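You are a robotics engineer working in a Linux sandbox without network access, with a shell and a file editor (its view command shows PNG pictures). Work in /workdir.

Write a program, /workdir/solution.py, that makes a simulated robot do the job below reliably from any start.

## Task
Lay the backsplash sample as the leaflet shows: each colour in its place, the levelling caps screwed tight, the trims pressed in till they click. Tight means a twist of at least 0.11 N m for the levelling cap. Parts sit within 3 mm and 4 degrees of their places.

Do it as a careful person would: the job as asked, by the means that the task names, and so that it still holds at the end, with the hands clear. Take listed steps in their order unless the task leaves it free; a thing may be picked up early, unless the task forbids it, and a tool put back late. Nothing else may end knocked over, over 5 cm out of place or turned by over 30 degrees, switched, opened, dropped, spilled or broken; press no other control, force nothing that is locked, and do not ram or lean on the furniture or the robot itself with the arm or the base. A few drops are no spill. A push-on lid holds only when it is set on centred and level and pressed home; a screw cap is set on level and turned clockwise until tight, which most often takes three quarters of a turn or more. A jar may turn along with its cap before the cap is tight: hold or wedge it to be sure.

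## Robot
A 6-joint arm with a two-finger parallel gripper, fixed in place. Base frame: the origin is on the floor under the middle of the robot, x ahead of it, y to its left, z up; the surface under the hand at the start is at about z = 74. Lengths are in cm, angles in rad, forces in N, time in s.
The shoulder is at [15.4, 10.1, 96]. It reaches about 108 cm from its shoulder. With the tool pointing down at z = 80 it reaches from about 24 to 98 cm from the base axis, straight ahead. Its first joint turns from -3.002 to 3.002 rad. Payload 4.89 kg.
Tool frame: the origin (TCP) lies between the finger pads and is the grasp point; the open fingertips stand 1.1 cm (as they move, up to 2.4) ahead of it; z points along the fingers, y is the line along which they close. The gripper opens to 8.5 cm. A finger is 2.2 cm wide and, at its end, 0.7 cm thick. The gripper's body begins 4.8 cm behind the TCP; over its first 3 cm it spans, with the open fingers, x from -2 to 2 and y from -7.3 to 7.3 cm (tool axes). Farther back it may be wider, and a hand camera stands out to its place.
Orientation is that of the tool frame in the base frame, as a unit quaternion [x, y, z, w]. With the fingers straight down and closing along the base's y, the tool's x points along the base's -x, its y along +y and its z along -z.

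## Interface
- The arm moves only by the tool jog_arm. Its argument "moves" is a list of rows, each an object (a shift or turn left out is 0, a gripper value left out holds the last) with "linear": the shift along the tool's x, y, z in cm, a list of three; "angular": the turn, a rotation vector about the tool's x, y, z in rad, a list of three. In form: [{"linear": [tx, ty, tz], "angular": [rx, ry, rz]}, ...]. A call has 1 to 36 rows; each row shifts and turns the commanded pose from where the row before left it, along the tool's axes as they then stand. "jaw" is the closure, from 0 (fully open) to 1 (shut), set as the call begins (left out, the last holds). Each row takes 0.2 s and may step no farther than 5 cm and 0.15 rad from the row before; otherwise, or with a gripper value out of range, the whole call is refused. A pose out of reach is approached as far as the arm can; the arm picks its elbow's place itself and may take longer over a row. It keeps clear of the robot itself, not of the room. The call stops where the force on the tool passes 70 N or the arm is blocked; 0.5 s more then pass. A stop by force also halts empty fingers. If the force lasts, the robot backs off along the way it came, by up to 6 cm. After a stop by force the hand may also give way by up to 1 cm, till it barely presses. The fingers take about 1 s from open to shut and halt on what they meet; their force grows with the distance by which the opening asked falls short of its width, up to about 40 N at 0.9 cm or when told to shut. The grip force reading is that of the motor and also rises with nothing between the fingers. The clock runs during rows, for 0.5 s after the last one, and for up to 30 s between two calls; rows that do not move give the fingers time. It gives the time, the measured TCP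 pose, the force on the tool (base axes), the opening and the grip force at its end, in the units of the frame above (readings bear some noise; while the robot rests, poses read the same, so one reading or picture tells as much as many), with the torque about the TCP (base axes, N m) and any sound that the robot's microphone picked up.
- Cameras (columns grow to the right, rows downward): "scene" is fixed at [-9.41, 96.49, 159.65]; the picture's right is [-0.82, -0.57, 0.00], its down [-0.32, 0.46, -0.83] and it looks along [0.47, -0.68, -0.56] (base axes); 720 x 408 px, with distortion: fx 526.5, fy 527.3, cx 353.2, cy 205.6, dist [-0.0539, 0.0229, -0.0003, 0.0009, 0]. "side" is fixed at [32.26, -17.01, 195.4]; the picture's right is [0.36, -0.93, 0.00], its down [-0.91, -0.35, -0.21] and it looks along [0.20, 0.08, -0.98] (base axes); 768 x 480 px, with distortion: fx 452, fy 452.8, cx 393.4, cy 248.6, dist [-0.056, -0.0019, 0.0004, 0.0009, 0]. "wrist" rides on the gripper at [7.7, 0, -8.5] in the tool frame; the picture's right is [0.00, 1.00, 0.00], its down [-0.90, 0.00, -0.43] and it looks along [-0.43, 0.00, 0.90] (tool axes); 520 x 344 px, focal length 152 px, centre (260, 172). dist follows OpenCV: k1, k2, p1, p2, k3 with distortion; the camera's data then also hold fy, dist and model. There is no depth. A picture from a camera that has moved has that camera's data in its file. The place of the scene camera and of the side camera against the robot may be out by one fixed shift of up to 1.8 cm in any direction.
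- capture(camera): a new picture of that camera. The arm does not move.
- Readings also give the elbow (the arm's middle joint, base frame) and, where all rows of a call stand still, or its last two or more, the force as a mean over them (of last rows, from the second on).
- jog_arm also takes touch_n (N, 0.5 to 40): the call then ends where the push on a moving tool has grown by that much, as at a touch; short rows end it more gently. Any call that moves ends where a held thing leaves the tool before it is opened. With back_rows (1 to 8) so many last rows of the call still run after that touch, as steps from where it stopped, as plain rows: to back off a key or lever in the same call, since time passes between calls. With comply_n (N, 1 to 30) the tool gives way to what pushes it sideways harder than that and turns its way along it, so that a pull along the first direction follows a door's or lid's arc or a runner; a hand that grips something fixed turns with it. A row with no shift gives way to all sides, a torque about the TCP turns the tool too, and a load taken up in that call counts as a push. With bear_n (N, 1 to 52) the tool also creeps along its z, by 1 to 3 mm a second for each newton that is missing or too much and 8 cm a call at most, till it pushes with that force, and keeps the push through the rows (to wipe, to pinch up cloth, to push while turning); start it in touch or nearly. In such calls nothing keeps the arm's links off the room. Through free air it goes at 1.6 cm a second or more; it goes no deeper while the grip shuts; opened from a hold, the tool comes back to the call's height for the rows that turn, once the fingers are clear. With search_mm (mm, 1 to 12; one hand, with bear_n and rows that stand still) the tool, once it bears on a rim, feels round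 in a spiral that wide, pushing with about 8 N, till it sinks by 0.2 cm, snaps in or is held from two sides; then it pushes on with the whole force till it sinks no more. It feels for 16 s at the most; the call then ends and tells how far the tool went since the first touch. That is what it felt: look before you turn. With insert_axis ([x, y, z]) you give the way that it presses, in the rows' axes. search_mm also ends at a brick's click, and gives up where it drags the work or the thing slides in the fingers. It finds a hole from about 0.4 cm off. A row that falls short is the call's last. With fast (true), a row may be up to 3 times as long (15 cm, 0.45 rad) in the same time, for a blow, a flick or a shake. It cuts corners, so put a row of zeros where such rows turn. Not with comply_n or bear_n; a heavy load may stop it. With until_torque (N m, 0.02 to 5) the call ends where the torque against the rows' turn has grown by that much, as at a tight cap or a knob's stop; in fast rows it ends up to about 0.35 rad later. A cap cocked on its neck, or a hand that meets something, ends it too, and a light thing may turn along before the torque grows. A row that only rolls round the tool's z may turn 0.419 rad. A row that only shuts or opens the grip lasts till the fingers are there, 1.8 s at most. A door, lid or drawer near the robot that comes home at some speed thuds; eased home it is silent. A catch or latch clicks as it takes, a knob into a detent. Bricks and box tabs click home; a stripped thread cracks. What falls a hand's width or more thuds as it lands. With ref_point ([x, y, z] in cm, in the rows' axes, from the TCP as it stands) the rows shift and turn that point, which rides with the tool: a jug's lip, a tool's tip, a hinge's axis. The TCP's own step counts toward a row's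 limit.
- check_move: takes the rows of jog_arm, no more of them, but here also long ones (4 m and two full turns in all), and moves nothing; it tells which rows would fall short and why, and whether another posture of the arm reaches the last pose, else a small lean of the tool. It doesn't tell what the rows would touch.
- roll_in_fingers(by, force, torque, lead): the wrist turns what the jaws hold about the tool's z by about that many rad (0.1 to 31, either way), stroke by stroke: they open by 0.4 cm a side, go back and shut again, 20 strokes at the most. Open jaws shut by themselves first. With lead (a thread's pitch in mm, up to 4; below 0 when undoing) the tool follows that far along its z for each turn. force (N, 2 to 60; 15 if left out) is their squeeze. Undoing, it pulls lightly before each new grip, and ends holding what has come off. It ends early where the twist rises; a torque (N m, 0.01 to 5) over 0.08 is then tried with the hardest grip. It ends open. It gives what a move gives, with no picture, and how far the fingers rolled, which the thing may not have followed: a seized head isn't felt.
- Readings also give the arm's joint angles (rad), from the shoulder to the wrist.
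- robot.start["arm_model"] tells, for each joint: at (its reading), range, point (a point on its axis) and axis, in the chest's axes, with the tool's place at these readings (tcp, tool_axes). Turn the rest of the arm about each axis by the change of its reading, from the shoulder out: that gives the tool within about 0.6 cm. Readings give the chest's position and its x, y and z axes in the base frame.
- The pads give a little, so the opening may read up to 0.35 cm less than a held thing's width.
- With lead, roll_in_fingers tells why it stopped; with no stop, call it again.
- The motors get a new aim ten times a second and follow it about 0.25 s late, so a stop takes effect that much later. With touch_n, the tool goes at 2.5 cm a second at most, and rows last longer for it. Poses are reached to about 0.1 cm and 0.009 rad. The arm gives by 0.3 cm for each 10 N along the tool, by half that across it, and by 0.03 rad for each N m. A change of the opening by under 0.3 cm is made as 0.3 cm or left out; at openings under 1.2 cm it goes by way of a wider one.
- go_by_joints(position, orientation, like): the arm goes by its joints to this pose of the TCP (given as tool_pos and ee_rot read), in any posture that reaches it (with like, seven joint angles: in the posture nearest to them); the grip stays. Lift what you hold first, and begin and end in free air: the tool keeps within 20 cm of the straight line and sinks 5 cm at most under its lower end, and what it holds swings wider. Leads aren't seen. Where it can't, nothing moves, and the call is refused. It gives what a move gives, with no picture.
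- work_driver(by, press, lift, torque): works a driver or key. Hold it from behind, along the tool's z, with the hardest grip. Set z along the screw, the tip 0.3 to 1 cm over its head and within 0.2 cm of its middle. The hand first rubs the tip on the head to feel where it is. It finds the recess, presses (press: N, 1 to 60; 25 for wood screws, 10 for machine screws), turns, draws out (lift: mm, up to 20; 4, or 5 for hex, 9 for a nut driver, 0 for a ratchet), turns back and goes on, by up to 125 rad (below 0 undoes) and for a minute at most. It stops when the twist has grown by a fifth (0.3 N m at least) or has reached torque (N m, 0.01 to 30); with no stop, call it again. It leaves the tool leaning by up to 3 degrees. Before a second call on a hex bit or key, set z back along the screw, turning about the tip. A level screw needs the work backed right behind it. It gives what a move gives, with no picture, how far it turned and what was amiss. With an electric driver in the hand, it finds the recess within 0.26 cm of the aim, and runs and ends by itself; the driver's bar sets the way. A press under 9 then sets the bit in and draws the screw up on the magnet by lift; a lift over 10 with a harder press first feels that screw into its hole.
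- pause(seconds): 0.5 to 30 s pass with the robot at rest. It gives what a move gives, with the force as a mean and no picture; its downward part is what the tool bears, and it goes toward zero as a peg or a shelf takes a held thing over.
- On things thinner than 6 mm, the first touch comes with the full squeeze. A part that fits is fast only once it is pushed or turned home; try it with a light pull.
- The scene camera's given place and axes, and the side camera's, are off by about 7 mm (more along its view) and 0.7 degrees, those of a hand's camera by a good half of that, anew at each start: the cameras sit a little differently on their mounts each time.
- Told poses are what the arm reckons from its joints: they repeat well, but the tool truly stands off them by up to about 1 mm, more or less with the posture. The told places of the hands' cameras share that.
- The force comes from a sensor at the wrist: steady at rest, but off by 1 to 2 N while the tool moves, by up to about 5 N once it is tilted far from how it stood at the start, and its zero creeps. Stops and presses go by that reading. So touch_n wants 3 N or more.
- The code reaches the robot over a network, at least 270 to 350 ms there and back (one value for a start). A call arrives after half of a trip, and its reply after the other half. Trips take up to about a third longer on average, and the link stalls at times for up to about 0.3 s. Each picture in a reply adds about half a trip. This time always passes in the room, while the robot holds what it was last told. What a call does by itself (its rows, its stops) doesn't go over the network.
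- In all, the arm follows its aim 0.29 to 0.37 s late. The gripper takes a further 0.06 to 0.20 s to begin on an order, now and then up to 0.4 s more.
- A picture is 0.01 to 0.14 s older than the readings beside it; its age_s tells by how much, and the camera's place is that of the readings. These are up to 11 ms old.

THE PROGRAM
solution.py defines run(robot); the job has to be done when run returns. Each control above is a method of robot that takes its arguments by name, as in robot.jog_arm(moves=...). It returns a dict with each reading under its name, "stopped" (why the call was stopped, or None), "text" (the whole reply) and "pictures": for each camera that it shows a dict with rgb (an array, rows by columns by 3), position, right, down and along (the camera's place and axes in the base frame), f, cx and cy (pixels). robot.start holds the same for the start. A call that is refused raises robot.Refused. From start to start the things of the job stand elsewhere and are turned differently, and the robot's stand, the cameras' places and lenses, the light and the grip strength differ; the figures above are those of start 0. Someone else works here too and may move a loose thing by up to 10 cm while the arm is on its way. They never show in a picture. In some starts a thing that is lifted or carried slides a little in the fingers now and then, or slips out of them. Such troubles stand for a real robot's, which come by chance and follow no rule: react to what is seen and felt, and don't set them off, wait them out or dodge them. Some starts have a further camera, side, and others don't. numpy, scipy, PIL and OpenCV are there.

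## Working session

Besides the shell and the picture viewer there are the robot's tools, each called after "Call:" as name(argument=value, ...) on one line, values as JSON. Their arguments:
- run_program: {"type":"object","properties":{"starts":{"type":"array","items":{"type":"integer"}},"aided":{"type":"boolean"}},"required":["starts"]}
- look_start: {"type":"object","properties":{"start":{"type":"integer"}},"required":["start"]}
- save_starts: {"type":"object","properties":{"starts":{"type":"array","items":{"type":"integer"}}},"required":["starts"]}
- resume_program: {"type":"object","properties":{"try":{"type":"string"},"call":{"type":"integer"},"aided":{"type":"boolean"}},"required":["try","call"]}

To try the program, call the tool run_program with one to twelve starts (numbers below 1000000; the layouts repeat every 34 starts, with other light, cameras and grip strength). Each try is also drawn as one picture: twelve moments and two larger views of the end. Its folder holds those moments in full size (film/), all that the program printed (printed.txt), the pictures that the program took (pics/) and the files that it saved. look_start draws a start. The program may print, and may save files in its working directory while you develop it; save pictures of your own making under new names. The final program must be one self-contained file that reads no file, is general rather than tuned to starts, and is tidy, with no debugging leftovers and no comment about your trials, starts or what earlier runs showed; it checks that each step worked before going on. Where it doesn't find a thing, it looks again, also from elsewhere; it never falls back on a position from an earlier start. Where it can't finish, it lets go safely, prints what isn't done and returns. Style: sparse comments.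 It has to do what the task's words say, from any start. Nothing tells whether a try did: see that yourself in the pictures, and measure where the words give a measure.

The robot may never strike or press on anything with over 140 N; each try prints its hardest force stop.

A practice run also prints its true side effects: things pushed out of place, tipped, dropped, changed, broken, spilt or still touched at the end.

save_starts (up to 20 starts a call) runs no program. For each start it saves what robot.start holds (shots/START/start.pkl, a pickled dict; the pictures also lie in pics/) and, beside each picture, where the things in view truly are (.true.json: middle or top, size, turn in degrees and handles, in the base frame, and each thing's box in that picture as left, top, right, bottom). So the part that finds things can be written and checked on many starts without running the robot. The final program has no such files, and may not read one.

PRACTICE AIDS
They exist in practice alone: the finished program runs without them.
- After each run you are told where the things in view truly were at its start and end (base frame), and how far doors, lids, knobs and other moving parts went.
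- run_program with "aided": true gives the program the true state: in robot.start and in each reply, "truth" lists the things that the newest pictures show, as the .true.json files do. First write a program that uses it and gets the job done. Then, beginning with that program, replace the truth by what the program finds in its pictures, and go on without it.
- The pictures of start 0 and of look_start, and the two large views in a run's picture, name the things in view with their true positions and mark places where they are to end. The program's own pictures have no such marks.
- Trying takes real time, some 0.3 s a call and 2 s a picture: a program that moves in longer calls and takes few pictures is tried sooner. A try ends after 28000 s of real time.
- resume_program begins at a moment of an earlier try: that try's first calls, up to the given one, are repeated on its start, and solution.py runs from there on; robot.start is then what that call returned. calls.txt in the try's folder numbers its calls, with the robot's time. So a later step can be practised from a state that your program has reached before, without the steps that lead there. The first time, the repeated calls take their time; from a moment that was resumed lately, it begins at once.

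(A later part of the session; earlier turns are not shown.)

```bash
cd /workdir && cat src/e_room.py
```

```text
# ---------------------------------------------------------------- room to move

SHOULDER_Z, ARM_LENGTH = 96.0, 80.3
FINGER_POINTS = 40
LEAFLET_SLOPE = np.tan(np.radians(30))
END_GRIP, DEEP_GRIP, HIGH_GRIP = -6.5, 0.3, 1.65
POSTS = ((-1, 1), (1, 1), (-1, -1), (1, -1))


def wrist_joints(pose):
    """The places of the wrist's last two bends, and how far the arm is stretched to them."""
    wrist, z = pose([0, 0, -24.2]), pose.R[:, 2]
    yaw = natural_yaw(wrist)
    link = (z @ heading(yaw)) * UP - z[2] * heading(yaw)
    bend = wrist - 10 * link / np.linalg.norm(link)
    stretch = np.hypot((bend - PIVOT) @ heading(yaw), bend[2] - SHOULDER_Z)
    return np.array([wrist, bend, bend - 12.7 * heading(yaw + np.pi / 2)]), stretch


def reachable(pose, lift=0.0):
    turn = tool_yaw(pose) - natural_yaw(pose([0, 0, -24.2]))
    stretch = max(wrist_joints(pose.shifted(z * UP))[1] for z in {0, lift})
    return stretch < ARM_LENGTH and radius(pose.p) > 27 and abs(turn) < 2.85


def hand_balls(pose, opening):
    """Centres and radii of balls that outline the hand; the first are points on the fingers."""
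    half, tip = opening / 2, tip_ahead(opening)
    balls = [(x, side * (half + out), tip - up, 0) for side in (-1, 1) for x in (-1.1, -0.55, 0, 0.55, 1.1)
             for out, up in ((0, 0), (0.6, 0), (1.33, 0.75), (1.33, 2.2))]
    balls += [ball for side in (-1, 1) for ball in ((0, side * (half + 1.4), tip - 5.4, 2), (0, side * 5.2, -6.8, 2.2))]
    balls = np.array(balls + [(7.7, 0, -9.5, 2.8), (0, 0, -9, 4.2), (0, 0, -16, 4.5)])
    return np.vstack([pose(balls[:, :3]), wrist_joints(pose)[0]]), np.r_[balls[:, 3], 6, 6, 6]


class Room:
    """What stands on the table: the board with its spacers, the leaflet and the parts."""

    def __init__(self, board):
        self.board, self.table_z = board, board.p[2] - BOARD_H
        self.slab = Part("board", np.array([2 * EDGE_U, BACK_V - FRONT_V, BOARD_H]),
                         self.place(0, (BACK_V + FRONT_V) / 2, -BOARD_H))
        self.spacers = [Part(kind, np.array(size), self.place(u * PITCH_U / 2, v * PITCH_V / 2)) for u, v in POSTS
                        for kind, size in (("post", (2 * POST_R, 2 * POST_R, POST_H)),
                                           ("arm", (2, 0.35, CROSS_H)), ("arm", (0.35, 2, CROSS_H)))]
        self.leaflet = None
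        self.loose, self.laid = [], []

    def place(self, u, v, z=0.0, turn=0.0):
        return self.board @ level_pose([u, v, z], turn)

    def move_board(self, board):
        change, self.board = board @ self.board.inverse(), board
        for part in [self.slab] + self.spacers + self.laid + [part for part in self.loose if self.is_raised(part)]:
            part.pose = change @ part.pose

    def is_raised(self, part):
        return part.pose.p[2] > self.table_z + 1

    def leaflet_corners(self):
        width, depth, height = LEAFLET
        return self.leaflet([[x, y, z] for x in (-width / 2 - 0.5, width / 2 + 0.5)
                             for y, z in ((0, 0), (depth, 0), (height * LEAFLET_SLOPE, height))])

    def lookalikes(self, part):
        """The corners of the known things that could be taken for the part."""
        alike = [other for other in self.laid + self.loose if (other.colour, other.is_trim) == (part.colour, part.is_trim)]
        bodies = [other.body() for other in alike + self.spacers * (part.colour == "white")]
        return bodies if self.leaflet is None else bodies + [self.leaflet_corners()]

    def from_leaflet(self, points):
        if self.leaflet is None:
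            return np.full(len(points), 99.0)
        x, y, z = self.leaflet.local(points).T
        return np.maximum.reduce([np.abs(x) - LEAFLET[0] / 2, (z * LEAFLET_SLOPE - y) * 0.87,
                                  y - LEAFLET[1], z - LEAFLET[2]]) - 0.5

    def from_things(self, points, skip=None):
        middle = points.mean(0)
        reach = np.linalg.norm(points - middle, axis=1).max() + 5
        gaps = [part.gap(points) for part in self.loose + self.laid + self.spacers + [self.slab]
                if part is not skip and flat(part.pose.p - middle) < reach + part.size[0]]
        return np.min(gaps + [self.from_leaflet(points)], axis=0)

    def ground(self, points):
        """The height of the table, or nearly that of the board or a laid tile, under each point."""
        beds = [self.slab] + [part for part in self.laid if part.kind == "tile"]
        return np.max([np.where(bed.distance(points) < -0.3, bed.pose.p[2] + bed.size[2] - 0.2, self.table_z)
                       for bed in beds], axis=0)

    def clearance(self, pose, opening, skip=None):
        centres, radii = hand_balls(pose, opening)
        over = centres[:, 2] - self.table_z
        return (np.minimum(self.from_things(centres, skip), np.where(over > 0.1, over + 0.5, over - 0.1)) - radii).min()

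    def settled(self, part):
        """Levels a stray that has a flat bed to itself: the table, the board or the tiles."""
        for z in () if part.toppled else self.table_z + np.array([0, BOARD_H, BOARD_H + TILE[2]]):
            level = part.moved(level_pose(at_height(part.centre, z), part.pose.yaw))
            free = self.from_things(level.grid(0.9, 0.3), part).min() > 0.1
            if free and abs(level.centre[2] - part.centre[2]) < 0.8:
                if z == self.table_z:
                    return replace(level, stray=False, seen_from=99.0)
                if self.from_things(level.grid(0.5, -0.3), part).max() < 0.3:
                    return level
        return part

    def missing(self):
        """One sample of each sort of part of which too few are accounted for."""
        sorts = [("tile", colour, 3) for colour in COLOURS] + [("cap", "", 4), ("short", "", 2), ("long", "", 1)]
        return [Part(kind, sizes_of(kind)[0], self.board, colour, stray=True) for kind, colour, count in sorts
                if sum((part.kind, part.colour) == (kind, colour) for part in self.loose + self.laid) < count]

    def on_table(self, point):
        u, v, _ = self.board.local(point)
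        return abs(u) < 50 and -22 < v < 32

    def free_spot(self, part, room=4.0):
        """A place in easy reach with room all round the part, turned as it is."""
        spots = [self.board([u, v, -BOARD_H]) for u in range(-48, 49, 3) for v in range(-21, 19, 3)]
        outline = part.grid(z=0.3) - part.pose.p

        def cost(p):
            return flat(p - part.pose.p) - 30 * min(self.from_things(outline + p, part).min(), room)
        return min((p for p in spots if 40 < radius(p) < 84), key=cost)

    def note(self, plan):
        """Updates the loose parts from a view. Returns those that it shows."""
        if self.leaflet is not None:
            plan.hide(self.leaflet_corners())
        shown = []
        for new in find_parts(plan):
            if any(np.median(old.distance(new.grid())) < 0.3 for old in self.loose
                   if (old.kind, new.kind) == ("long", "short") or old.stray):
                continue
            old = next((old for old in self.loose if old.kind == new.kind and old not in shown and not old.stray
                        and flat(old.pose.p - new.pose.p) < 2.0), None)
            if old is None:
                self.loose.append(new)
            else:
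                old.sightings += 1
                if new.colour != "white":
                    old.colour = new.colour
                if new.seen_from < max(1.1 * old.seen_from, 32) or flat(old.pose.p - new.pose.p) > 1:
                    old.pose, old.size, old.seen_from = new.pose, new.size, new.seen_from
            shown.append(old or new)
        for old in [old for old in self.loose if old not in shown and not old.stray and not self.is_raised(old)]:
            near = np.linalg.norm(old.pose.p - plan.view.eye.p) < 36
            bare = near and (plan.share(plan.warm, old.grid(0.5)) or 0) > 0.85
            if bare or any(np.median(new.distance(old.grid(0.5))) < 0.2 for new in shown):
                self.loose.remove(old)
        return shown


# ---------------------------------------------------------------- grasps

@dataclass
class Grasp:
    pose: Pose
    opening: float
    lean: float
    clearance: float
    cost: float


def grip_width(part):
    if part.kind == "cap":
        return 2 * FLANGE_R if part.pose.R[2, 2] < -0.6 else 2 * CAP_R
    return part.size[1]


def squared(pose, part):
    """A part's pose in the tool frame, once the fingers have centred it and squared it to their pads."""
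    y, z = np.array([0, np.copysign(1, pose.R[1, 1]), 0]), pose.R[:, 2] * [1, 0, 1]
    z /= np.linalg.norm(z)
    return Pose(pose(UP * part.size[2] / 2) * [1, 0, 1] - z * part.size[2] / 2, np.array([np.cross(y, z), y, z]).T)


def plan_grasp(room, part, offsets=None, yaws=None, tip_height=None):
    """The best way to take a part that rests flat, or None where it is out of reach."""
    tip_height = tip_height or {"tile": 0.4, "cap": 0.9}.get(part.kind, DEEP_GRIP)
    if offsets is None:
        offsets = {"tile": (0, -1.2, 1.2, -2.4, 2.4), "cap": (0,), "long": (0, -2, 2)}.get(part.kind, (0, 1.5, -2, -4))
    if yaws is None:
        yaws = part.pose.yaw + np.arange(0, 2 * np.pi, np.pi / 8 if part.kind == "cap" else np.pi)
    out, width, grasps = azimuth(part.pose.p), grip_width(part), []
    for lean in (0,) if part.kind == "tile" else (0, 0.1, 0.2, 0.3, 0.4):
        for yaw in yaws:
            roll = abs(lean * np.sin(yaw - out))
            if roll > (0.08 if part.kind == "cap" else 0.21):
                continue
            R = leaning(yaw, lean, out)
            for offset in offsets:
                tips = part.pose.p + offset * heading(yaw) + UP * (tip_height + roll * width / 2 + 1.1 * lean)
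                pose = Pose(tips - R[:, 2] * tip_ahead(width), R)
                if not reachable(pose, 6):
                    continue
                for spare in (3.0, 2.0, 1.3, 0.8)[not part.is_trim:]:
                    clearance = room.clearance(pose, width + spare, part)
                    cost = (0.25 * abs(offset - offsets[0]) + 0.25 / spare + 0.1 * abs(wrap(yaw - out)) + 8 * lean
                            - 4 * min(clearance, 0.2) - min(clearance, 1.0 if part.kind == "cap" else 0.6))
                    grasps.append(Grasp(pose, width + spare, lean, clearance, cost))
        if any(grasp.clearance > 0.2 for grasp in grasps):
            break
    return min(grasps, key=lambda grasp: grasp.cost, default=None)


def stray_holds(part):
    """Ways to hold a stray: the tool's axes, the point between the fingertips and how good a hold that is."""
    axis, all_round = part.pose.R[:, 2], np.arange(12) * np.pi / 6
    if part.toppled:
        on_head = grip_width(part) > 2 * CAP_R
        ways = [(yaw, lean, lean + 1.0) for yaw in (all_round if on_head else [bearing(-axis)]) for lean in (0.4, 0.2, 0)]
        ways += [(bearing(axis), lean, 0.3 - lean) for lean in (-0.9, -0.7) if not on_head]
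        for (yaw, lean, swing), depth in product(ways, (0.9, 0.6, 0.3)):
            R = leaning(yaw, lean, yaw)
            yield R, part.pose(UP * (0.4 if on_head else 2.1)) + depth * R[:, 2], depth + 2 * swing
        for turn in () if on_head else (-np.pi / 2, np.pi / 2):
            yield upright(bearing(axis) + turn), part.centre - 0.7 * UP, 1.9
        return
    swing = np.cross(UP, axis) / np.sinc(np.arccos(min(axis[2], 1)) / np.pi)
    yaws = all_round if part.kind == "cap" else bearing(rot(-swing) @ part.pose.R[:, 0]) + np.array([0, np.pi])
    offsets = [0] if part.kind == "cap" else np.linspace(-1, 1, 7) * min(0.39 * part.size[0], 6.5)
    depths = {"tile": (0.5, 0.7, 1.0, 1.5), "cap": (1.0, 1.7)}.get(part.kind, (0.6, 1.0, 1.6, 2.2))
    for share, yaw in product((1, 0.5, 0) if axis[2] < 0.98 else (1, 0), yaws):
        R = rot(share * swing) @ upright(yaw)
        skew = abs(R[:, 1] @ axis) * grip_width(part) / 2 + 0.5 * abs(R[:, 0] @ axis)
        for offset, depth in product(offsets, depths):
            tips = part.pose([offset, 0, part.size[2]]) + depth * R[:, 2]
            yield R, tips, min(depth, 1.6) + min(depth, 0.7) - skew - 0.08 * abs(offset)


def plan_rescue(room, part):
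    """The best way to take a stray, or None where it is out of reach."""
    width, best = grip_width(part), None
    widest = TRIM_H if part.is_trim else width
    for R, tips, worth in stray_holds(part):
        pose = Pose(tips - R[:, 2] * tip_ahead(width), R)
        if not reachable(pose, 6):
            continue
        clearance = room.clearance(pose, width, part)
        for spare in (0.6, 1.2, 2.0, 2.8):
            clearance = min(clearance, room.clearance(pose, widest + spare, part))
            cost = (0.6 / spare - worth - 5 * min(clearance, 0.2) - min(clearance, 0.7)
                    + 0.1 * abs(tool_yaw(pose) - azimuth(tips)))
            if best is None or cost < best.cost:
                best = Grasp(pose, widest + spare, 0.0, clearance, cost)
            if clearance < 0:
                break
    return best


def plan_drag(room, part):
    """How to slide a part by a fingertip on its top to where it can be gripped: (tool pose, shift)."""
    outline, options, raised = part.grid(z=0.3), [], room.is_raised(part)
    tightest = min(room.from_things(outline, part).min() - 0.1, 0.6)
    for angle in room.board.yaw + np.arange(24) * np.pi / 12:
        squeeze = 0.0
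        for length in np.arange(1, 30, 1.5):
            shift = length * heading(angle)
            squeeze = max(squeeze, tightest - room.from_things(outline + shift, part).min())
            if squeeze > 2.5 or room.slab.gap(outline + shift).min() < min(tightest, 0.2):
                break
            end = part.pose.p + shift
            if length > 2 and radius(end) < 87 and (room.on_table(end) or radius(end) < radius(part.pose.p)):
                options.append((length + 25 * squeeze, shift))
    others, room.loose = room.loose, [other for other in room.loose if other is not part]
    try:
        for _, shift in sorted(options, key=lambda option: option[0])[:12 if raised else None]:
            grasp = (plan_rescue if part.stray else plan_grasp)(room, part.moved(part.pose.shifted(shift)))
            if grasp and grasp.clearance > 0.45 and not grasp.lean:
                break
        else:
            return None
    finally:
        room.loose = others
    top, out, best = part.pose(UP * part.size[2]), azimuth(part.pose.p), (0.0, None)
    for lean, turn in product((0, 0.25, 0.4, 0.55, 0.7, 0.8), (0, 1.57, -1.57, 2.3, -2.3, -2.8)):
        R = leaning(out + turn, lean, out)
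        corners = box_corners((-1.08, -0.6, tip_ahead(0)), (1.08, 0.6, tip_ahead(0))) @ R.T
        pose = Pose(top - corners[corners[:, 2] < corners[:, 2].min() + 0.1].mean(0), R)
        if reachable(pose, 6):
            gap = min(room.clearance(pose.shifted(k * shift), 0, part) for k in (0, 0.33, 0.67, 1))
            best = max(best, (min(gap, 1.5) - lean - 0.05 * abs(turn) + 2, pose), key=lambda item: item[0])
    return best[1] and (best[1], shift)
```

```bash
cd /workdir && cat src/f_hand.py
```

```text
# ---------------------------------------------------------------- looking, taking, carrying

class Worker:
    """Finds, takes and carries parts. held is the part in the fingers, with its pose in the tool frame."""

    def __init__(self, robot):
        self.arm = Arm(robot)
        self.room = self.portrait = self.held = None
        self.random = np.random.default_rng(0)

    @property
    def board(self):
        return self.room.board

    @property
    def facing(self):
        """The yaw at which the hand looks at the board from the counter side."""
        return self.board.yaw + np.pi / 2

    # Moving

    def move(self, *poses, **options):
        stopped = self.arm.move(*poses, **options)
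        dropped = "left the tool" in (stopped or "")
        if self.held and (dropped or not self.arm.holds):
            raise Failed(f"the {self.held.name} left the fingers")
        if dropped:
            stopped = self.arm.move(poses[-1], **options)
        if stopped and "touch_n" not in options:
            raise Failed("a move was " + stopped)
        return bool(stopped)

    def touch(self, pose, force, step=0.15):
        """Goes towards a pose until something is met. Tells whether that happened."""
        return self.move(pose, step=step, touch_n=force)

    def rise(self, height, step=1.0):
        self.move(self.arm.goal.shifted(height * UP), step=step, settle=0)

    def load(self, pose):
        """Points on the underside of the held part, with the tool at a pose."""
        return self.held.moved(pose @ self.held.pose).grid() if self.held else np.zeros((0, 3))

    def aloft(self, pose):
        """The pose, raised until fingers and load pass over everything on the table."""
        lowest = np.vstack([hand_balls(pose, self.arm.opening)[0][:FINGER_POINTS], self.load(pose)])[:, 2].min()
        tallest = max(part.body()[:, 2].max() for part in self.room.spacers + self.room.laid + self.room.loose)
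        return pose.shifted(UP * max(0.0, tallest + 1.0 - lowest))

    def from_leaflet(self, pose):
        centres, radii = hand_balls(pose, self.arm.opening)
        return np.r_[self.room.from_leaflet(centres) - radii, self.room.from_leaflet(self.load(pose))].min()

    def go(self, target):
        """Travels over the things on the table and round the leaflet."""
        start, end = self.aloft(self.arm.goal), self.aloft(target)
        needed = min(2.5, self.from_leaflet(start) - 0.2, self.from_leaflet(end) - 0.2)
        best = (-np.inf, None)
        for front in (99, 12, 6, 0, -6):
            route = [start, *(pose.shifted(-self.board.R[:, 1] * max(0, self.board.local(pose.p)[1] - front))
                              for pose in (start, end)), end]
            gap = min(self.from_leaflet(pose) for pose in self.arm.waypoints(route, 3, 0.2)[1:])
            best = max(best, (gap, route), key=lambda item: item[0])
            if gap >= needed:
                break
        self.move(*best[1], target)

    # Looking

    def viewpoint(self, point, height, yaws):
        """A pose from which the hand camera sees the point well."""
        out = azimuth(point)
        for back in (0, 2, 4, 7, 10, 14, 18, 24, 30):
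            for yaw in list(yaws) * (back < 7) + [out]:
                pose = Pose(at_height(point - back * heading(out), self.room.table_z + height),
                            leaning(yaw, min(0.4, max(0, back - 4) / 30), out))
                if reachable(pose) and self.room.clearance(pose, MAX_OPENING) > 1.5:
                    return pose
        return Pose(at_height(self.board([0, -5, 0]), self.room.table_z + 30), upright(azimuth(self.board.p)))

    def look_at(self, point, height, yaws):
        if self.arm.opening < 6.4:
            self.arm.grip(7.0)
        self.go(self.viewpoint(point, height, yaws))
        return self.arm.look()

    def find_board(self):
        """Finds the board from above and calibrates the hand camera on its edges. Returns the views taken."""
        arm = self.arm
        for angle, distance in ((0.2, 55), (-0.6, 55), (1.0, 55), (-0.2, 42), (0.6, 68), (-1.2, 55), (1.6, 55)):
            self.move(Pose(at_height(arm.goal.p, TABLE_Z + 40), arm.goal.R),
                      Pose(at_height(PIVOT + distance * heading(angle), TABLE_Z + 40), upright(angle)))
            view = arm.look()
            score, board = spot_board(view, TABLE_Z + BOARD_H)
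            if score < 0.55:
                continue
            balance_white(view, board)
            views = []
            for u, v, z, turn, lean in ((0, 0, 22, 0, 0), (0, -3, 16, 0, -0.4), (6, 0, 20, -1.57, 0),
                                        (8, 0, 9, -1.57, 0), (-8, 0, 9, 1.57, 0), (-6, 0, 20, 1.57, 0)):
                yaw = board.yaw + np.pi / 2 + turn
                self.move(Pose(board([u, v, z]), leaning(yaw, lean, yaw)))
                views.append(arm.look())
                if len(views) == 1:
                    score, board = spot_board(views[0], TABLE_Z + BOARD_H, board)
                    if score < 0.55:
                        break
            else:
                board, agree = fit_board(views, board, calibrate=True)
                if agree > 0.65:
                    self.room, self.portrait = Room(board), portrait(views[0], board)
                    return views
                arm.camera.correction = np.zeros(6)
        raise Failed("the board was not found")

    def track_board(self):
        """The board lies loose, so its place is measured again after every contact. Returns the view."""
        room, parts = self.room, self.room.laid + self.room.loose
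        for height, v, turn in ((17, 3, 0), (22, -4, 0), (22, 0, 1.57)):
            view = self.look_at(self.board([0, v, 0]), height, [self.facing + turn])
            score, board = follow_board(view, self.board, self.portrait)
            if score > 0.45:
                break
        else:
            raise Failed("the board is not where it was")
        agree = 0
        # With all three trims on it, too little of the rim shows to do better.
        if sum(part.is_trim and room.is_raised(part) for part in parts) < 3:
            change = board @ self.board.inverse()
            hidden = view.cover([change(part.body()) for part in parts], 1)
            fit, agree = fit_board([view.without(hidden)], board)
            board = fit if agree > 0.5 else board
        dbg("track", _r(self.board.local(board.p)[:2]), round(np.degrees(wrap(board.yaw - self.board.yaw)), 2), round(score, 2), round(agree, 2))
        if flat(board.p - self.board.p) > 0.1 or abs(wrap(board.yaw - self.board.yaw)) > 0.004:
            room.move_board(board)
        self.portrait = portrait(view, self.board)
        self.scan_board(view)
        return view

    def scan_board(self, view):
        """Looks for missing parts on the board."""
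        room = self.room
        for part in room.missing():
            for point in stray_spots(view, part, room.lookalikes(part), self.board.p[2] + 1, 20, least=0.3)[:1]:
                if room.slab.distance(point) < 0 and not any(other.stray for other in room.loose):
                    dbg("NOTE scan", part.name, _r(self.board.local(point), 1))
                    room.loose.append(part.moved(level_pose(point, 0)))

    def tour(self, shift=0.0):
        """Views that cover the whole table."""
        for u, v in ((-12, -14), (-38, -10), (-36, 14), (-8, 8), (16, 8), (38, 16), (40, -8), (14, -14)):
            point = self.board([u + shift, v + shift / 2, 0])
            point += heading(azimuth(point)) * max(0, 36 - radius(point))
            yield self.look_at(point, 35 - abs(shift) / 2, [self.facing + wrap(azimuth(point) - self.facing) / 2])

    def survey(self):
        """Finds the board, the leaflet and the parts."""
        views = self.find_board()
        self.rise(self.room.table_z + 35 - self.arm.goal.p[2], step=4)
        plans = [Plan(view, self.board) for view in views + list(self.tour())]
        score, leaflet = find_leaflet(plans)
        self.room.leaflet = leaflet if score > 0.5 else None
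        for plan in plans:
            self.room.note(plan)
        dbg("board", _r(self.board.p), round(self.board.yaw, 4), "leaflet", self.room.leaflet and _r(self.board.local(self.room.leaflet.p), 1), [(p.colour or p.kind)[0] + str(p.sightings) for p in self.room.loose])

    def locate(self, part, view=None):
        """Finds a stray near its supposed place, or anywhere in a view. Returns it, or None."""
        room, reach = self.room, 24 if view else 20
        if part in room.loose:
            room.loose.remove(part)
        view = view or self.look_at(part.centre, 26, [azimuth(part.centre)])
        for point in stray_spots(view, part, room.lookalikes(part), self.board.p[2], reach)[:2]:
            yaws = azimuth(point) + np.array([1.9, 0.0, -1.9]) + self.random.uniform(-0.4, 0.4)
            views = [self.look_at(point + (part.size[0] / 8 - 2.5) * heading(yaw), 17, [yaw]) for yaw in yaws]
            found, filled = fit_stray(views + [view], part, room.lookalikes(part), point, room.ground)
            dbg_stray(self, part, found, filled, point, views + [view])
            if filled > 0.55:
                room.loose.append(room.settled(found))
                return room.loose[-1]
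        return None

    def choose(self, kind, colour):
        """The handiest known part of a kind. If there is none, the table and the board are searched again."""
        def known():
            return [part for part in self.room.loose if (part.kind, part.colour) == (kind, colour)]
        wanted = Part(kind, sizes_of(kind)[0], self.board, colour, stray=True)
        for shift in (0, 7, -7):
            for view in self.tour(shift) if not known() else ():
                self.room.note(Plan(view, self.board))
                if not known() and shift:
                    self.locate(wanted.moved(level_pose(view.tool.p, 0)), view)
                if known():
                    break
            if known() or self.locate(wanted):
                return min(known(), key=self.effort)
        raise Hopeless(f"no {wanted.name} was found")

    def effort(self, part):
        if part.stray or self.room.is_raised(part):
            return -20.0
        grasp = plan_grasp(self.room, part)
        return (grasp.cost if grasp else 10) + radius(part.pose.p) / 100 + 2 / part.sightings

    def measure(self, part):
        """Looks closely at a part that rests flat. Tells whether it was seen."""
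        grasp, raised = plan_grasp(self.room, part), self.room.is_raised(part)
        yaw = (tool_yaw(grasp.pose) if grasp else part.pose.yaw) + np.pi / 2 * (part.kind == "long")
        for turn, height, ahead in ((0, 14, 0), (np.pi, 15, 0), (0, 12, 4)):
            yaws = [yaw + turn, yaw + turn + np.pi]
            if part.kind == "long":
                yaws.sort(key=lambda y: abs(wrap(y - azimuth(part.pose.p))))
            view = self.look_at(part.pose.p + ahead * heading(yaws[0]), height + 2 * raised, yaws)
            if raised:
                fit, agree, ends = best_fit(view, part)
                if agree > 0.55 and ends:
                    part.pose, part.size = fit.pose, fit.size
                    return True
            elif part in self.room.note(Plan(view, self.board)):
                return True
            if part not in self.room.loose:
                break
        return False

    def inspect(self, part):
        """Measures a part from close by. Returns it, or None if it is gone."""
        was_stray = part.stray
        if was_stray:
            part = self.locate(part)
        if part is None or part.stray or self.measure(part):
            return part
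        if part not in self.room.loose:
            return None
        return part if was_stray else self.locate(part)

    # Taking and leaving

    def pick(self, part, grasp, regrip=0.0):
        """With regrip, a first squeeze low down centres the part, and the real grip is that much higher."""
        arm, was_stray = self.arm, part.stray
        arm.grip(grasp.opening)
        self.go(grasp.pose.nudged([0, 0, -3.2, 0, 0, 0]))
        part.stray = True
        if self.touch(grasp.pose, 5, step=0.4) and arm.pose.p[2] > grasp.pose.p[2] + (0.6 if was_stray else 0.25):
            raise Failed(f"a finger met something beside the {part.name}")
        # Fingers told to shut on a flat tile would snap over its edge if it slid.
        arm.grip(TILE[1] - 0.45 if part.kind == "tile" else 0)
        if was_stray and part.is_trim and (arm.opening > 1.95) != part.lying:
            part.pose = part.pose.nudged([0, 0, (part.size[2] - part.size[1]) / 2, 0, 0, 0])
            part.size = part.size[[0, 2, 1]]
        if not arm.holds or abs(arm.opening - grip_width(part)) > (0.6 if was_stray else 0.35):
            raise Failed(f"the {part.name} is not between the fingers")
        if regrip:
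            arm.grip(arm.opening + 0.6)
            self.move(arm.goal.shifted(regrip * UP), step=0.5)
            arm.grip(0)
        self.room.loose.remove(part)
        self.held = part.moved(squared(arm.pose.inverse() @ part.pose, part))
        if was_stray and self.touch(arm.goal.shifted(1.0 * UP), 9, step=0.25):
            self.let_go()
            raise Failed(f"the {part.name} is caught")
        self.rise(3.0)

    def holding_at(self, pose):
        """The tool pose that puts the held part at a pose."""
        return pose @ self.held.pose.inverse()

    def height_over(self, rest):
        return float((self.arm.pose @ self.held.pose).p[2] - rest.p[2])

    def sink(self, rest, force, step=0.15, beyond=0.7):
        """Lowers the held part towards its pose at rest until it bears. Returns the height that is left."""
        self.touch(self.holding_at(rest.shifted(-beyond * UP)), force, step)
        return self.height_over(rest)

    def let_go(self, spare=1.2):
        """Opens the fingers and draws them up. Returns the part, which counts as a stray until it is checked."""
        part, self.held = replace(self.held, pose=self.arm.pose @ self.held.pose, stray=True), None
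        self.room.loose.append(part)
        self.arm.grip(self.arm.opening + spare)
        self.rise(2.5, step=0.6)
        return part

    def put_down(self, trusted=True):
        """Sets the held part on a free spot of the table."""
        if self.held.kind == "cap" and self.held.pose.R[2, 2] > -0.97:
            return self.tip_cap()
        yaw = (self.arm.goal @ self.held.pose).yaw
        level = level_pose(at_height(self.arm.goal.p, self.room.table_z), yaw)
        rest = Pose(self.room.free_spot(self.held.moved(level)), level.R)
        self.go(self.holding_at(rest.shifted(2.0 * UP)))
        height = self.sink(rest, 4, step=0.25, beyond=1.5)
        part = self.let_go()
        part.pose, part.stray, part.seen_from = rest, not trusted or abs(height) > 0.5, 99.0

    def tip_cap(self):
        """Sets down a cap that is held askew, with the hand swung over to bring it as nearly upright as can be."""
        spot = self.room.free_spot(self.held.moved(level_pose(at_height(self.arm.goal.p, self.room.table_z), 0)), 9)
        tools = [leaning(yaw, lean, yaw) for yaw in np.arange(12) * np.pi / 6 for lean in (-1.0, -0.5, 0, 0.5)]
        poses = [Pose(spot + 3.5 * UP - R @ self.held.centre, R) for R in tools]
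        pose = max(poses, key=lambda pose: 10 * (pose @ self.held.pose).R[2, 2] - 30 * (not reachable(pose, 6))
                   + 3 * min(self.room.clearance(pose.shifted(-UP), 5.5), 1))
        self.go(pose.shifted(1.5 * UP))
        self.touch(pose.shifted(-2.5 * UP), 3, step=0.25)
        self.let_go(2.6)
        self.rise(4.0)

    def drag(self, part, pose, shift):
        """Slides a part along with the shut fingers on its top."""
        was_stray = part.stray
        self.arm.grip(0)
        self.go(pose.shifted(2 * UP))
        part.stray = True
        met = self.touch(pose.shifted(-UP * (1.0 if was_stray else 0.5)), 3)
        if not met or abs(self.arm.pose.p[2] - pose.p[2]) > (1.0 if was_stray else 0.55):
            raise Failed(f"the {part.name} is not under the fingertip")
        start = Pose(self.arm.pose.p - 0.3 * UP, self.arm.goal.R)
        self.move(start, settle=0)
        self.touch(start.shifted(shift), 12, step=0.5)
        self.rise(2.0)
        part.pose, part.stray = part.pose.shifted(shift), was_stray

    def fetch(self, part, make_room=True):
        """Brings a part that is too far off, hemmed in or askew to where it can be taken properly."""
        if part.stray:
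            grasp = plan_rescue(self.room, part)
        else:
            grasp = plan_grasp(self.room, part, (0, -3, 3, -6, 6) if part.kind == "short" else None)
        dbg("fetch", part.name, part.stray, grasp and (_r(grasp.clearance), _r(grasp.opening), _r(part.pose.local(grasp.pose([0, 0, tip_ahead(grip_width(part))])), 1)))
        slide = None if grasp and (grasp.clearance > 0.1 or part.kind == "cap") else plan_drag(self.room, part)
        neighbours = [other for other in self.room.loose if other is not part and not other.stray
                      and other.gap(part.grid(z=0.3)).min() < 2]
        if slide:
            self.drag(part, *slide)
        elif neighbours and make_room and not (grasp and grasp.clearance > 0):
            other = self.inspect(neighbours[self.random.integers(len(neighbours))])
            if other:
                self.fetch(other, make_room=False)
        elif grasp:
            self.pick(part, grasp)
            self.put_down()
        else:
            part.stray = True
            raise Failed(f"there is no way to get at the {part.name}")

    def take(self, kind, colour=""):
        """Leaves a part of this kind in the fingers, held from straight above. Lying trims are taken by an end."""
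        for _ in range(10):
            strays = [part for part in self.room.loose if part.stray]
            part = self.inspect(strays[0] if strays else self.choose(kind, colour))
            if part is None or not (part.stray or (part.kind, part.colour) == (kind, colour)):
                continue
            if part.stray:
                grasp = None
            elif part.lying:
                yaws = [self.facing + wrap(part.pose.yaw - self.facing, np.pi)] if self.room.is_raised(part) else None
                grasp = plan_grasp(self.room, part, (END_GRIP,), yaws)
            else:
                grasp = plan_grasp(self.room, part)
            if grasp and grasp.clearance > 0.1 and not grasp.lean:
                return self.pick(part, grasp, (HIGH_GRIP - DEEP_GRIP) * (part.is_trim and not part.lying))
            near_board = self.room.slab.gap(part.grid()).min() < 3
            self.fetch(part)
            if near_board:
                self.track_board()
        raise Failed(f"no {colour} {kind} could be taken")

    def check_hold(self):
        """Looks whether the tile or cap still sits between the fingers as it was taken."""
        view = self.arm.look()
        guess = self.held.moved(view.tool @ self.held.pose)
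        if guess.kind == "tile" and colour_of(view, guess) not in (guess.colour, "white"):
            self.held.colour = colour_of(view, guess)
            raise Failed("the tile in hand has another colour")
        fit, agree, _ = fit_part(view, guess, (0.5, 0.1, 0.2, 0, 0.03, 0.01))
        dbg("hold", guess.kind, guess.colour, _r(guess.pose.local(fit.pose.p)), _r(rotvec(guess.pose.R.T @ fit.pose.R), 3), round(agree, 2))
        if agree < 0.45 or flat(fit.pose.p - guess.pose.p) > 0.55:
            raise Failed(f"the {guess.name} sits badly in the fingers")

    def recover(self):
        """After a mishap: puts down what is still held, or frees the fingers and finds what fell."""
        arm = self.arm
        arm.wait(5)
        if self.held and arm.holds:
            self.rise(1.0)
            self.put_down(trusted=False)
        else:
            lost, self.held = self.held, None
            if arm.holds:
                arm.grip(min(arm.opening + 1.0, MAX_OPENING))
            if lost:
                dbg("LOST", lost.kind, _r(self.board.local(arm.pose.p), 1))
                self.room.loose.append(replace(lost, pose=arm.pose @ lost.pose, stray=True))
            self.rise(5.0)

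    def withdraw(self):
        """Leaves nothing in the fingers and takes the hand clear."""
        for _ in range(3):
            try:
                if self.held:
                    self.recover()
                return self.rise(10.0, step=2.0)
            except Failed:
                continue
        self.arm.grip(MAX_OPENING)
```

```bash
cd /workdir && cat src/g_job.py; cat dev.py; cat build.sh
```

```text
# ---------------------------------------------------------------- the job

GROOVE_DEPTH, SEATED_TOP = 0.48, 2.02


class Job(Worker):
    def __init__(self, robot):
        super().__init__(robot)
        self.tiles, self.unpushed, self.balks = {}, set(), Counter()
        self.roll_side = self.free_force = self.free_torque = None

    def bring(self, rest, height):
        """Carries the held part over its place, either way round. Returns the place, turned that way."""
        def effort(pose):
            tool = self.holding_at(pose)
            return (abs(tool_yaw(tool) - natural_yaw(tool.p)) + 0.1 * abs(tool_yaw(tool) - tool_yaw(self.arm.goal))
                    + 10 * (self.from_leaflet(tool) < 1))
        rest = min((Pose(rest.p, rest.R @ rot(UP * turn)) for turn in (0, np.pi)), key=effort)
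        before = self.arm.force
        self.go(self.holding_at(rest.shifted(height * UP)))
        self.arm.wait()
        if np.linalg.norm(self.arm.force - before) > 6:
            raise Failed(f"something is in the way of the {self.held.name}")
        self.free_force, self.free_torque = self.arm.force, self.arm.torque
        return rest

    def seat(self, rest, enough, tries, sweep=False):
        """Lowers the held part into a tight place, steered by the push of the edges that it lands on.

        With sweep it is tried ever farther to both sides instead. Tells whether it came down far enough.
        """
        arm, half = self.arm, self.held.size[:2] / 2
        for count in range(1, tries + 1):
            if self.sink(rest, 5) > enough - 0.1:
                self.move(Pose(at_height(arm.goal.p, arm.pose.p[2] - 0.3), arm.goal.R), step=0.1, settle=4)
            height = self.height_over(rest)
            force = arm.force - self.free_force
            torque = 100 * (arm.torque - self.free_torque) - np.cross(arm.pose.R @ self.held.pose.p, force)
            push, spot = (force @ rest.R)[:2], (np.cross(UP, torque) @ rest.R)[:2] / max(force[2], 2)
            dbg("seat", self.held.kind, count - 1, round(height, 2), "F", _r(force @ rest.R, 1), "spot", _r(spot, 1), "Tz", round(torque[2], 1))
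            if height < enough or count == tries:
                return height < enough
            step = np.clip(push / 1.5, -1, 1) - np.sign(spot) * ((np.abs(push) < 1) & (np.abs(spot) > half / 2 + 0.7))
            if flat(step) < 0.5:
                step = heading(2.4 * count)[:2]
            turn = 0.004 * np.clip(torque[2] / (3 * half[0]), -1, 1)
            if sweep:
                step, turn = np.array([0, 1.5 * count * (-1) ** count]), 0
            self.held.pose = self.held.pose.nudged(-np.r_[0.08 * step, 0, 0, 0, turn])
            self.rise(0.5, step=0.25)
            self.move(self.holding_at(rest.shifted((height + 0.3) * UP)), settle=0)

    def feel(self, point, yaw):
        """Touches down on a point with the shut fingers. Returns the height found over the board."""
        if self.arm.opening > 0.3:
            self.arm.grip(0)
        tool = Pose(point + UP * tip_ahead(0), upright(yaw))
        above = tool.shifted(1.1 * UP)
        if flat(self.arm.goal.p - tool.p) < 1.0:
            self.move(above, step=1.0, settle=0)
        else:
            self.go(above)
        self.touch(tool.shifted(-0.7 * UP), 3.5)
        return float(self.arm.pose.p[2] - tip_ahead(0) - self.board.p[2])

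    def accept(self, part, pose):
        self.room.loose.remove(part)
        self.room.laid.append(part)
        part.pose, part.stray = pose, False

    # Tiles

    def slot(self, column, row, out=(0.0, 0.0)):
        return self.room.place(column * (PITCH_U + out[0]), row * (PITCH_V + out[1]))

    def lay_tile(self, column, row):
        """Outer tiles go down a little outwards, which leaves room for the fingers."""
        self.take("tile", dict(ROWS)[row][column + 1])
        place = self.slot(column, row, (0.35, 1.2 if column else 0.6))
        rest = self.bring(place, POST_H + 0.7)
        self.check_hold()
        self.touch(self.holding_at(rest.shifted(1.2 * UP)), 4, step=0.45)
        if not self.seat(rest, 0.42, 8):
            raise Failed(f"the {self.held.name} does not go down into its place")
        tile = self.let_go(0.42)
        top = self.feel(place.p + TILE[2] * UP, tool_yaw(self.arm.goal))
        dbg("top", column, row, round(top, 2))
        self.rise(1.0)
        if abs(top - TILE[2]) > 0.2:
            raise Failed(f"the {tile.name} does not lie flat")
        self.accept(tile, place)
        self.tiles[column, row] = tile
        self.unpushed |= {((column, row), axis) for axis in (0, 1) if (column, row)[axis]}

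    def check_tiles(self):
        """Measures the board and its tiles. Tiles that are far off count as strays again."""
        views = [self.track_board()]
        for slot, tile in list(self.tiles.items()):
            for count in range(3):
                if count == len(views):
                    views.append(self.look_at(self.board.p, 16, [self.facing + (0, -np.pi / 2, np.pi / 2)[count]]))
                fit, agree, _ = fit_part(views[count], tile, tolerances=(0.5, 0.3, 0.2))
                if agree > 0.5 and colour_of(views[count], fit) == tile.colour:
                    tile.pose = fit.pose
                    break
            else:
                tile.stray = True
            error, turn = self.tile_error(slot), wrap(tile.pose.yaw - self.board.yaw)
            dbg("tile", slot, tile.colour, count, round(agree, 2), _r(error), round(np.degrees(turn), 1))
            if tile.stray or abs(turn) > 0.15 or (np.abs(error) > np.where(slot, 2.0, 0.6)).any():
                dbg("NOTE off", slot, tile.name)
                tile.stray = True
                self.room.laid.remove(tile)
                self.room.loose.append(self.tiles.pop(slot))

    def tile_error(self, slot):
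        return self.slot(*slot).local(self.tiles[slot].pose.p)[:2]

    def push_tile(self, slot, axis):
        """Pushes an outer tile home along u (axis 0) or v (axis 1) with the narrow sides of both fingers.

        Tells whether it went. One that keeps catching on a spacer counts as a stray again.
        """
        tile, opening = self.tiles[slot], (2.6, 6.0)[axis]
        outwards = slot[axis] * self.board.R[:, axis]
        if abs(self.arm.opening - opening) > 0.3:
            self.arm.grip(opening)
        off = (tile.pose.p - self.slot(*slot).p) @ outwards
        edge = tile.pose.p + outwards * (TILE[axis] / 2 + FINGER_HALF) + UP * (0.3 + tip_ahead(opening))
        middle = natural_yaw(edge)
        start = Pose(edge + 0.9 * outwards, upright(middle + wrap(bearing(outwards) - middle, np.pi)))
        self.go(start.shifted(1.2 * UP))
        if self.touch(start, 4, step=0.3):
            raise Failed("a finger came down on a tile")
        met = self.touch(start.shifted(outwards * (-0.12 - 0.9 - off)), 4)
        left = (self.arm.pose.p - edge) @ outwards + off
        dbg("pushed", slot, axis, round(off, 2), round(left, 2), bool(self.arm.stopped))
        tile.pose = tile.pose.shifted(outwards * min(left - off, 0))
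        self.unpushed.discard((slot, axis))
        self.move(start.shifted(-0.4 * outwards), start.shifted(1.5 * UP - 0.4 * outwards), step=0.8, settle=0)
        if met and left > 0.4:
            self.balks[slot] += 1
            tile.stray = self.balks[slot] % 3 == 0
            return False
        return True

    def lay_rows(self, rows):
        """Lays the tiles that these rows lack and pushes all of them home."""
        slots, rounds = [(column, row) for row in rows for column in (0, -1, 1)], 0
        for _ in range(12):
            self.check_tiles()
            empty = [slot for slot in slots if slot not in self.tiles]
            if empty:
                self.lay_tile(*empty[0])
                continue
            pushes = [(slot, axis) for axis, slot in product((1, 0), slots) if (slot, axis) in self.unpushed
                      or self.tile_error(slot)[axis] * slot[axis] > 0.2 + 0.05 * rounds]
            if not pushes:
                return
            for slot, axis in pushes:
                if not self.push_tile(slot, axis):
                    break
            else:
                rounds += 1
        raise Failed("the tiles do not stay in their places")

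    # Caps

    def screw_cap(self, column, row):
        arm = self.arm
        self.track_board()
        self.take("cap")
        post = self.room.place(column * PITCH_U / 2, row * PITCH_V / 2)
        rest = self.bring(post.shifted(1.94 * UP), 1.6)
        self.check_hold()
        self.move(self.holding_at(rest.shifted(1.1 * UP)), step=0.5)
        if 0.5 < self.sink(rest, 4) < 1.1:
            arm.wait(4, bear_n=6, search_mm=4)
            arm.goal = arm.pose
            dbg("searched", round(self.height_over(rest), 2), arm.stopped)
        dbg("cap on", round(self.height_over(rest), 2))
        if not -0.55 < self.height_over(rest) < 0.5:
            raise Failed("the cap does not sit on its post")
        cap, self.held = self.held, None
        for _ in range(3):
            arm.roll(by=25, force=20, torque=0.25, lead=3)
            tight = "torque asked" in (arm.stopped or "")
            dbg("roll", arm.stopped, round((arm.pose @ cap.pose).p[2] - self.board.p[2], 2))
            if tight:
                break
        yaw = tool_yaw(arm.goal)
        cap = replace(cap, pose=level_pose(arm.pose(cap.pose.p), yaw), stray=True)
        self.room.loose.append(cap)
        self.rise(2.5, step=0.6)
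        top = self.feel(at_height(cap.pose.p, self.board.p[2] + TILE[2] + CAP_H), yaw)
        dbg("cap top", round(top, 2))
        self.rise(1.0)
        if not tight or abs(top - TILE[2] - CAP_H) > 0.2:
            self.unscrew(cap.pose.shifted(UP * (self.board.p[2] + top - CAP_H - cap.pose.p[2])), cap)
            raise Failed("the cap did not come down tight on the tiles")
        self.accept(cap, post.shifted(TILE[2] * UP))

    def unscrew(self, pose, cap):
        """Leaves the cap in the fingers."""
        arm = self.arm
        arm.grip(4.0)
        self.move(Pose(pose.p + UP * (0.9 + tip_ahead(2 * CAP_R)), upright(natural_yaw(pose.p))), step=0.5)
        arm.roll(by=-25, force=40, torque=1.0, lead=-3)
        arm.grip(0)
        self.room.loose.remove(cap)
        self.held = cap.moved(Pose(UP * (0.9 + tip_ahead(2 * CAP_R)), rot([np.pi, 0, 0])))
        if self.touch(arm.goal.shifted(2.5 * UP), 6):
            self.let_go()
            raise Hopeless("a cap is stuck on its post")

    # Trims

    def roll_poses(self, side):
        """Poses of the held trim from flat to nearly a quarter turn, over the front tiles and overhanging them."""
        width, height = self.held.size[1:]
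        ahead = -np.sign(self.held.pose.R[0, 0])
        poses = []
        for share in np.linspace(0, 1, 8):
            angle = np.radians(70) * share
            R = self.board.R @ rot([0, side * angle, 0]) @ rot(UP * ahead * np.pi / 2)
            over = TILE[2] + width / 2 * np.sin(angle) + height / 2 * np.cos(angle) + 4 - 2.8 * share
            poses.append(Pose(self.board([side * 11.5, -5.5, over]) - R[:, 2] * height / 2, R))
        return poses

    def quarter_turn(self):
        """Tips the trim, held by one end, onto its next face on top of the tiles."""
        def room_for(side):
            tools = [self.holding_at(pose) for pose in self.roll_poses(side)]
            centres, radii = (part[FINGER_POINTS:] for part in hand_balls(tools[-1].shifted(-1.2 * UP), 4.5))
            gaps = np.minimum(self.room.from_things(centres), centres[:, 2] - self.room.table_z) - radii
            return min(gaps[:-3].min(), 1.0) + 0.05 * gaps[-3:].min() - 10 * (not all(map(reachable, tools)))
        side = self.roll_side = self.roll_side or max((-1, 1), key=room_for)
        poses = self.roll_poses(side)
        self.go(self.holding_at(poses[0]))
        self.move(*map(self.holding_at, poses[1:]))
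        height = self.sink(poses[-1].shifted(-1.2 * UP), 3)
        dbg("rolled", side, round(height, 2))
        trim, self.held = self.held, None
        self.room.loose.append(replace(trim, size=trim.size[[0, 2, 1]], stray=False,
                                       pose=self.room.place(side * 12, -5.5, TILE[2], np.pi / 2)))
        self.arm.grip(grip_width(trim) + 1.8)
        past_end = trim.size[0] / 2 + END_GRIP + 2
        self.move(self.arm.goal.shifted(-past_end * self.board.R[:, 1]), step=1.5, settle=0)
        self.rise(6.0, step=2.0)
        self.move(Pose(self.arm.goal.p + 3 * UP, upright(self.facing)), settle=0)

    def seat_trim(self, place):
        """One end goes in first and is slid up to the end of the groove, so that the other drops in.

        A touch on the tiles beforehand tells how high the trim sits in the fingers.
        """
        arm, along = self.arm, place.R[:, 0]
        inwards = heading(bearing(self.board.p - place.p))
        bed = self.bring(place.shifted(2.3 * inwards + (GROOVE_DEPTH + TILE[2]) * UP), 1.0)
        low = self.sink(bed, 4) + 0.03
        self.held.pose = self.held.pose.nudged([0, 0, -low, 0, 0, 0])
        dbg("bed", round(low, 2))
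        rest = Pose(place.p, bed.R)
        slant = rot(GROOVE_DEPTH / self.held.size[0] * place.R[:, 1])
        slanted = Pose(place([-0.8, 0, GROOVE_DEPTH / 2]), slant @ rest.R)
        self.move(self.holding_at(bed.shifted(0.7 * UP)), self.holding_at(slanted.shifted(2.0 * UP)), step=1.0)
        self.touch(self.holding_at(slanted.shifted(1.0 * UP)), 4, step=0.45)
        if not self.seat(slanted, 0.18, 7, sweep=True):
            raise Failed(f"the {self.held.name} does not find its groove")
        start = Pose(at_height(arm.goal.p, arm.pose.p[2] + 0.05), arm.goal.R)
        self.move(start)
        # A stop well before the end is mere rubbing.
        for force in (3.5, 5, 7):
            met = self.touch(start.shifted(1.6 * along), force, step=0.08)
            short = met * (0.08 - place.local(arm.pose(self.held.pose.p))[0])
            dbg("slid", round(short, 2), _r(arm.force - self.free_force, 1))
            if short < 0.3:
                self.held.pose = self.held.pose.shifted(short * along @ arm.pose.R)
                break
        self.touch(self.holding_at(rest.shifted(0.3 * UP)), 5)
        if not self.seat(rest, 0.18, 6):
            raise Failed(f"the {self.held.name} does not go down into its groove")

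    def press(self, point, yaw):
        """Presses on a trim until it clicks or is plainly down. Returns the height of its top."""
        arm = self.arm
        first = self.feel(point, yaw)
        if not SEATED_TOP - 0.25 < first < SEATED_TOP + 0.3:
            raise Failed("the trim is not in its groove")
        while not arm.clicked and arm.force[2] < 50 and arm.pose.p[2] - arm.goal.p[2] < 2.4:
            self.move(arm.goal.shifted(-0.4 * UP), step=0.15)
        force = arm.force[2]
        top = self.feel(point, yaw)
        dbg("press", round(first, 2), arm.clicked, round(force, 1), round(top, 2))
        self.rise(1.0)
        return top

    def fit_trim(self, side):
        """Fits the trim on the left (-1), at the back (0) or on the right (1). It only clicks one way up."""
        for _ in range(4):
            self.track_board()
            self.take("short" if side else "long")
            while self.held.lying:
                self.quarter_turn()
                self.take("short" if side else "long")
            place = self.room.place(side * (FACE_U + GROOVE / 2), (not side) * (FACE_V + GROOVE / 2),
                                    -GROOVE_DEPTH, abs(side) * np.pi / 2)
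            self.arm.clicked = False
            self.seat_trim(place)
            trim, yaw = self.let_go(1.1), tool_yaw(self.arm.goal)
            top = self.press(place(UP * TRIM_H), yaw)
            if top > SEATED_TOP + 0.15:
                raise Failed(f"the {trim.name} does not go down")
            trim.pose, trim.stray = place, False
            if self.arm.clicked:
                self.accept(trim, place)
                self.roll_side = None
                return
            self.pick(trim, plan_grasp(self.room, trim, (END_GRIP,), [self.facing] if side else None, HIGH_GRIP))
            self.quarter_turn()
        raise Failed("the trim does not click")

    def check_trims(self):
        """Presses again on any trim that has come up."""
        self.track_board()
        for trim in [part for part in self.room.laid if part.is_trim]:
            point, yaw = trim.pose(UP * TRIM_H), self.facing
            self.arm.clicked = False
            if self.feel(point, yaw) > SEATED_TOP + 0.1 and self.press(point, yaw) > SEATED_TOP + 0.15:
                raise Hopeless(f"the {trim.name} does not stay down")

    # The whole job

    def attempt(self, step, *arguments):
        problem = None
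        for _ in range(12):
            try:
                if problem:
                    self.recover()
                return step(*arguments)
            except Hopeless:
                raise
            except (Failed, self.arm.robot.Refused) as failure:
                problem = failure
                dbg("PROBLEM", step.__name__, problem)
        raise Hopeless(problem)

    def steps(self):
        rows = [row for row, _ in ROWS]
        for count, name in enumerate(("middle", "back", "front"), 1):
            yield f"the {name} row", self.lay_rows, rows[:count]
        for column, row in POSTS:
            yield f"the {'back' if row > 0 else 'front'} {'right' if column > 0 else 'left'} cap", self.screw_cap, column, row
        for side, name in ((0, "back"), (-1, "left"), (1, "right")):
            yield f"the {name} trim", self.fit_trim, side
        yield "the last check of the trims", self.check_trims


def run(robot):
    job = Job(robot)
    _STATE["job"] = job
    left = list(job.steps())
    try:
        job.survey()
        while left:
            job.attempt(*left[0][1:])
            left.pop(0)
        dbg_end(job)
    except (Failed, robot.Refused) as problem:
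        print("Not done:", ", ".join(name for name, *_ in left), "-", problem)
    finally:
        job.withdraw()
        dbg('END', _STATE['time'])


# ======== dev hooks
import pickle as _pk, time as _time
_LOG = open('log.txt', 'w')
_STATE = {'n': 0, 'calls': 0, 'job': None}
def dbg(*a):
    print(*a, file=_LOG); _LOG.flush()
def _r(x, k=2): return np.round(x, k).tolist()
_read = Arm.read
def _read2(self, reply):
    _read(self, reply)
    import inspect
    names = [f.function for f in inspect.stack(0)[1:8] if f.function not in ('run', '<module>', 'move', 'wait', 'shift', '_call', 'attempt')]
    snd = {k: reply[k] for k in reply if 'sound' in k or 'heard' in k}
    dbg('  c%d t%.0f' % (_STATE['calls'], reply['time']), '<'.join(names[:2]), 'p', _r(self.pose.p), 'y%.3f' % tool_yaw(self.pose), 'F', _r(self.force, 1), 'T', _r(self.torque), 'op %.2f/%.0f' % (self.opening, reply['finger_force']), (self.stopped or '')[:60], snd or '')
    _STATE['calls'] += 1; _STATE['time'] = reply['time']
Arm.read = _read2
_look = Arm.look
def _look2(self, name=None):
    d = self.robot.capture(camera='wrist'); pic = dict(d['pictures']['wrist'])
    job = _STATE['job']; board = job.room.board if job and job.room else None
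    pic.update(opening=self.opening, truth=d.get('truth'), correction=self.camera.correction.copy(), gains=self.camera.gains.copy(), mount=(self.camera.told_mount.p, self.camera.told_mount.R), board=None if board is None else (board.p, board.R))
    if job and job.held: pic['held'] = (job.held.kind, job.held.colour, job.held.size, job.held.pose.p, job.held.pose.R)
    import inspect
    pic['who'] = [f.function for f in inspect.stack(0)[1:5]]
    _pk.dump(pic, open('%s.pkl' % (name or 'p%d' % _STATE['n']), 'wb'))
    dbg('  c%d PIC' % _STATE['calls'], name or 'p%d' % _STATE['n'], '<'.join(pic['who'][:2])); _STATE['calls'] += 1
    _STATE['n'] += 1; _STATE['truth'] = d.get('truth')
    return View(self.camera, d['pictures']['wrist'], self.opening)
Arm.look = _look2
def truth(arm, cam='side'):
    _STATE['calls'] += 1
    t = arm.robot.capture(camera=cam).get('truth')
    return t['things'] if isinstance(t, dict) else t
def near_truth(arm, name, p, cam='side'):
    T = [t for t in truth(arm, cam) if name in t['name']]
    t = min(T, key=lambda t: flat(np.array(t['centre'])[:2] - np.array(p)[:2]))
    return t
def _things():
    t = _STATE.get('truth'); return (t['things'] if isinstance(t, dict) else t) or []
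def _pp(p): return (p.kind, p.size, p.pose.p, p.pose.R, p.colour)
def dbg_stray(job, part, found, filled, point, views):
    T = [t for t in _things() if part.kind in t['name']]; note = ''
    if T:
        t = min(T, key=lambda t: np.linalg.norm(t['centre'] - found.centre))
        note = 'err %s yaw %.0f tilt %.0f/%s' % (_r(found.centre - t['centre'], 1), np.degrees(wrap(found.pose.yaw - np.radians(t['yaw'] + 90 * (part.kind == 'short')), np.pi)), np.degrees(np.arccos(np.clip(found.pose.R[2, 2], -1, 1))), t.get('tilt', 0))
    dbg('STRAY', part.name, 'p%d' % (_STATE['n'] - 1), 'at', _r(job.board.local(found.centre), 1), 'fill %.2f' % filled, note)
    _pk.dump(dict(part=_pp(part), found=_pp(found), point=point, known=job.room.lookalikes(part), laid=[_pp(q) for q in job.room.laid], views=[v.name for v in views]), open('s%d.pkl' % (_STATE['n'] - 1), 'wb'))
_look3 = Arm.look
def _look4(self):
    v = _look3(self); v.name = 'p%d' % (_STATE['n'] - 1); return v
Arm.look = _look4
def dbg_end(job):
    job.track_board()
    view = job.look_at(job.board([0, 3, 0]), 20, [job.facing])
    for t in _things():
        q = job.board.local(t['centre'])
        col = colour_of(view, Part('tile', TILE, level_pose(np.array(t['centre']) - 0.5 * UP, job.board.yaw))) if 'tile' in t['name'] else ''
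        if abs(q[0]) < 20 and abs(q[1]) < 12: dbg('FINAL', col + t['name'].replace(' ', '_'), *_r(q), round(np.degrees(wrap(np.radians(t['yaw']) - job.board.yaw, np.pi)), 1), t.get('tilt', 0))
#!/bin/bash
cd /workdir; cat src/[a-y]_*.py > lib.py; cat lib.py "$@" > solution.py
```

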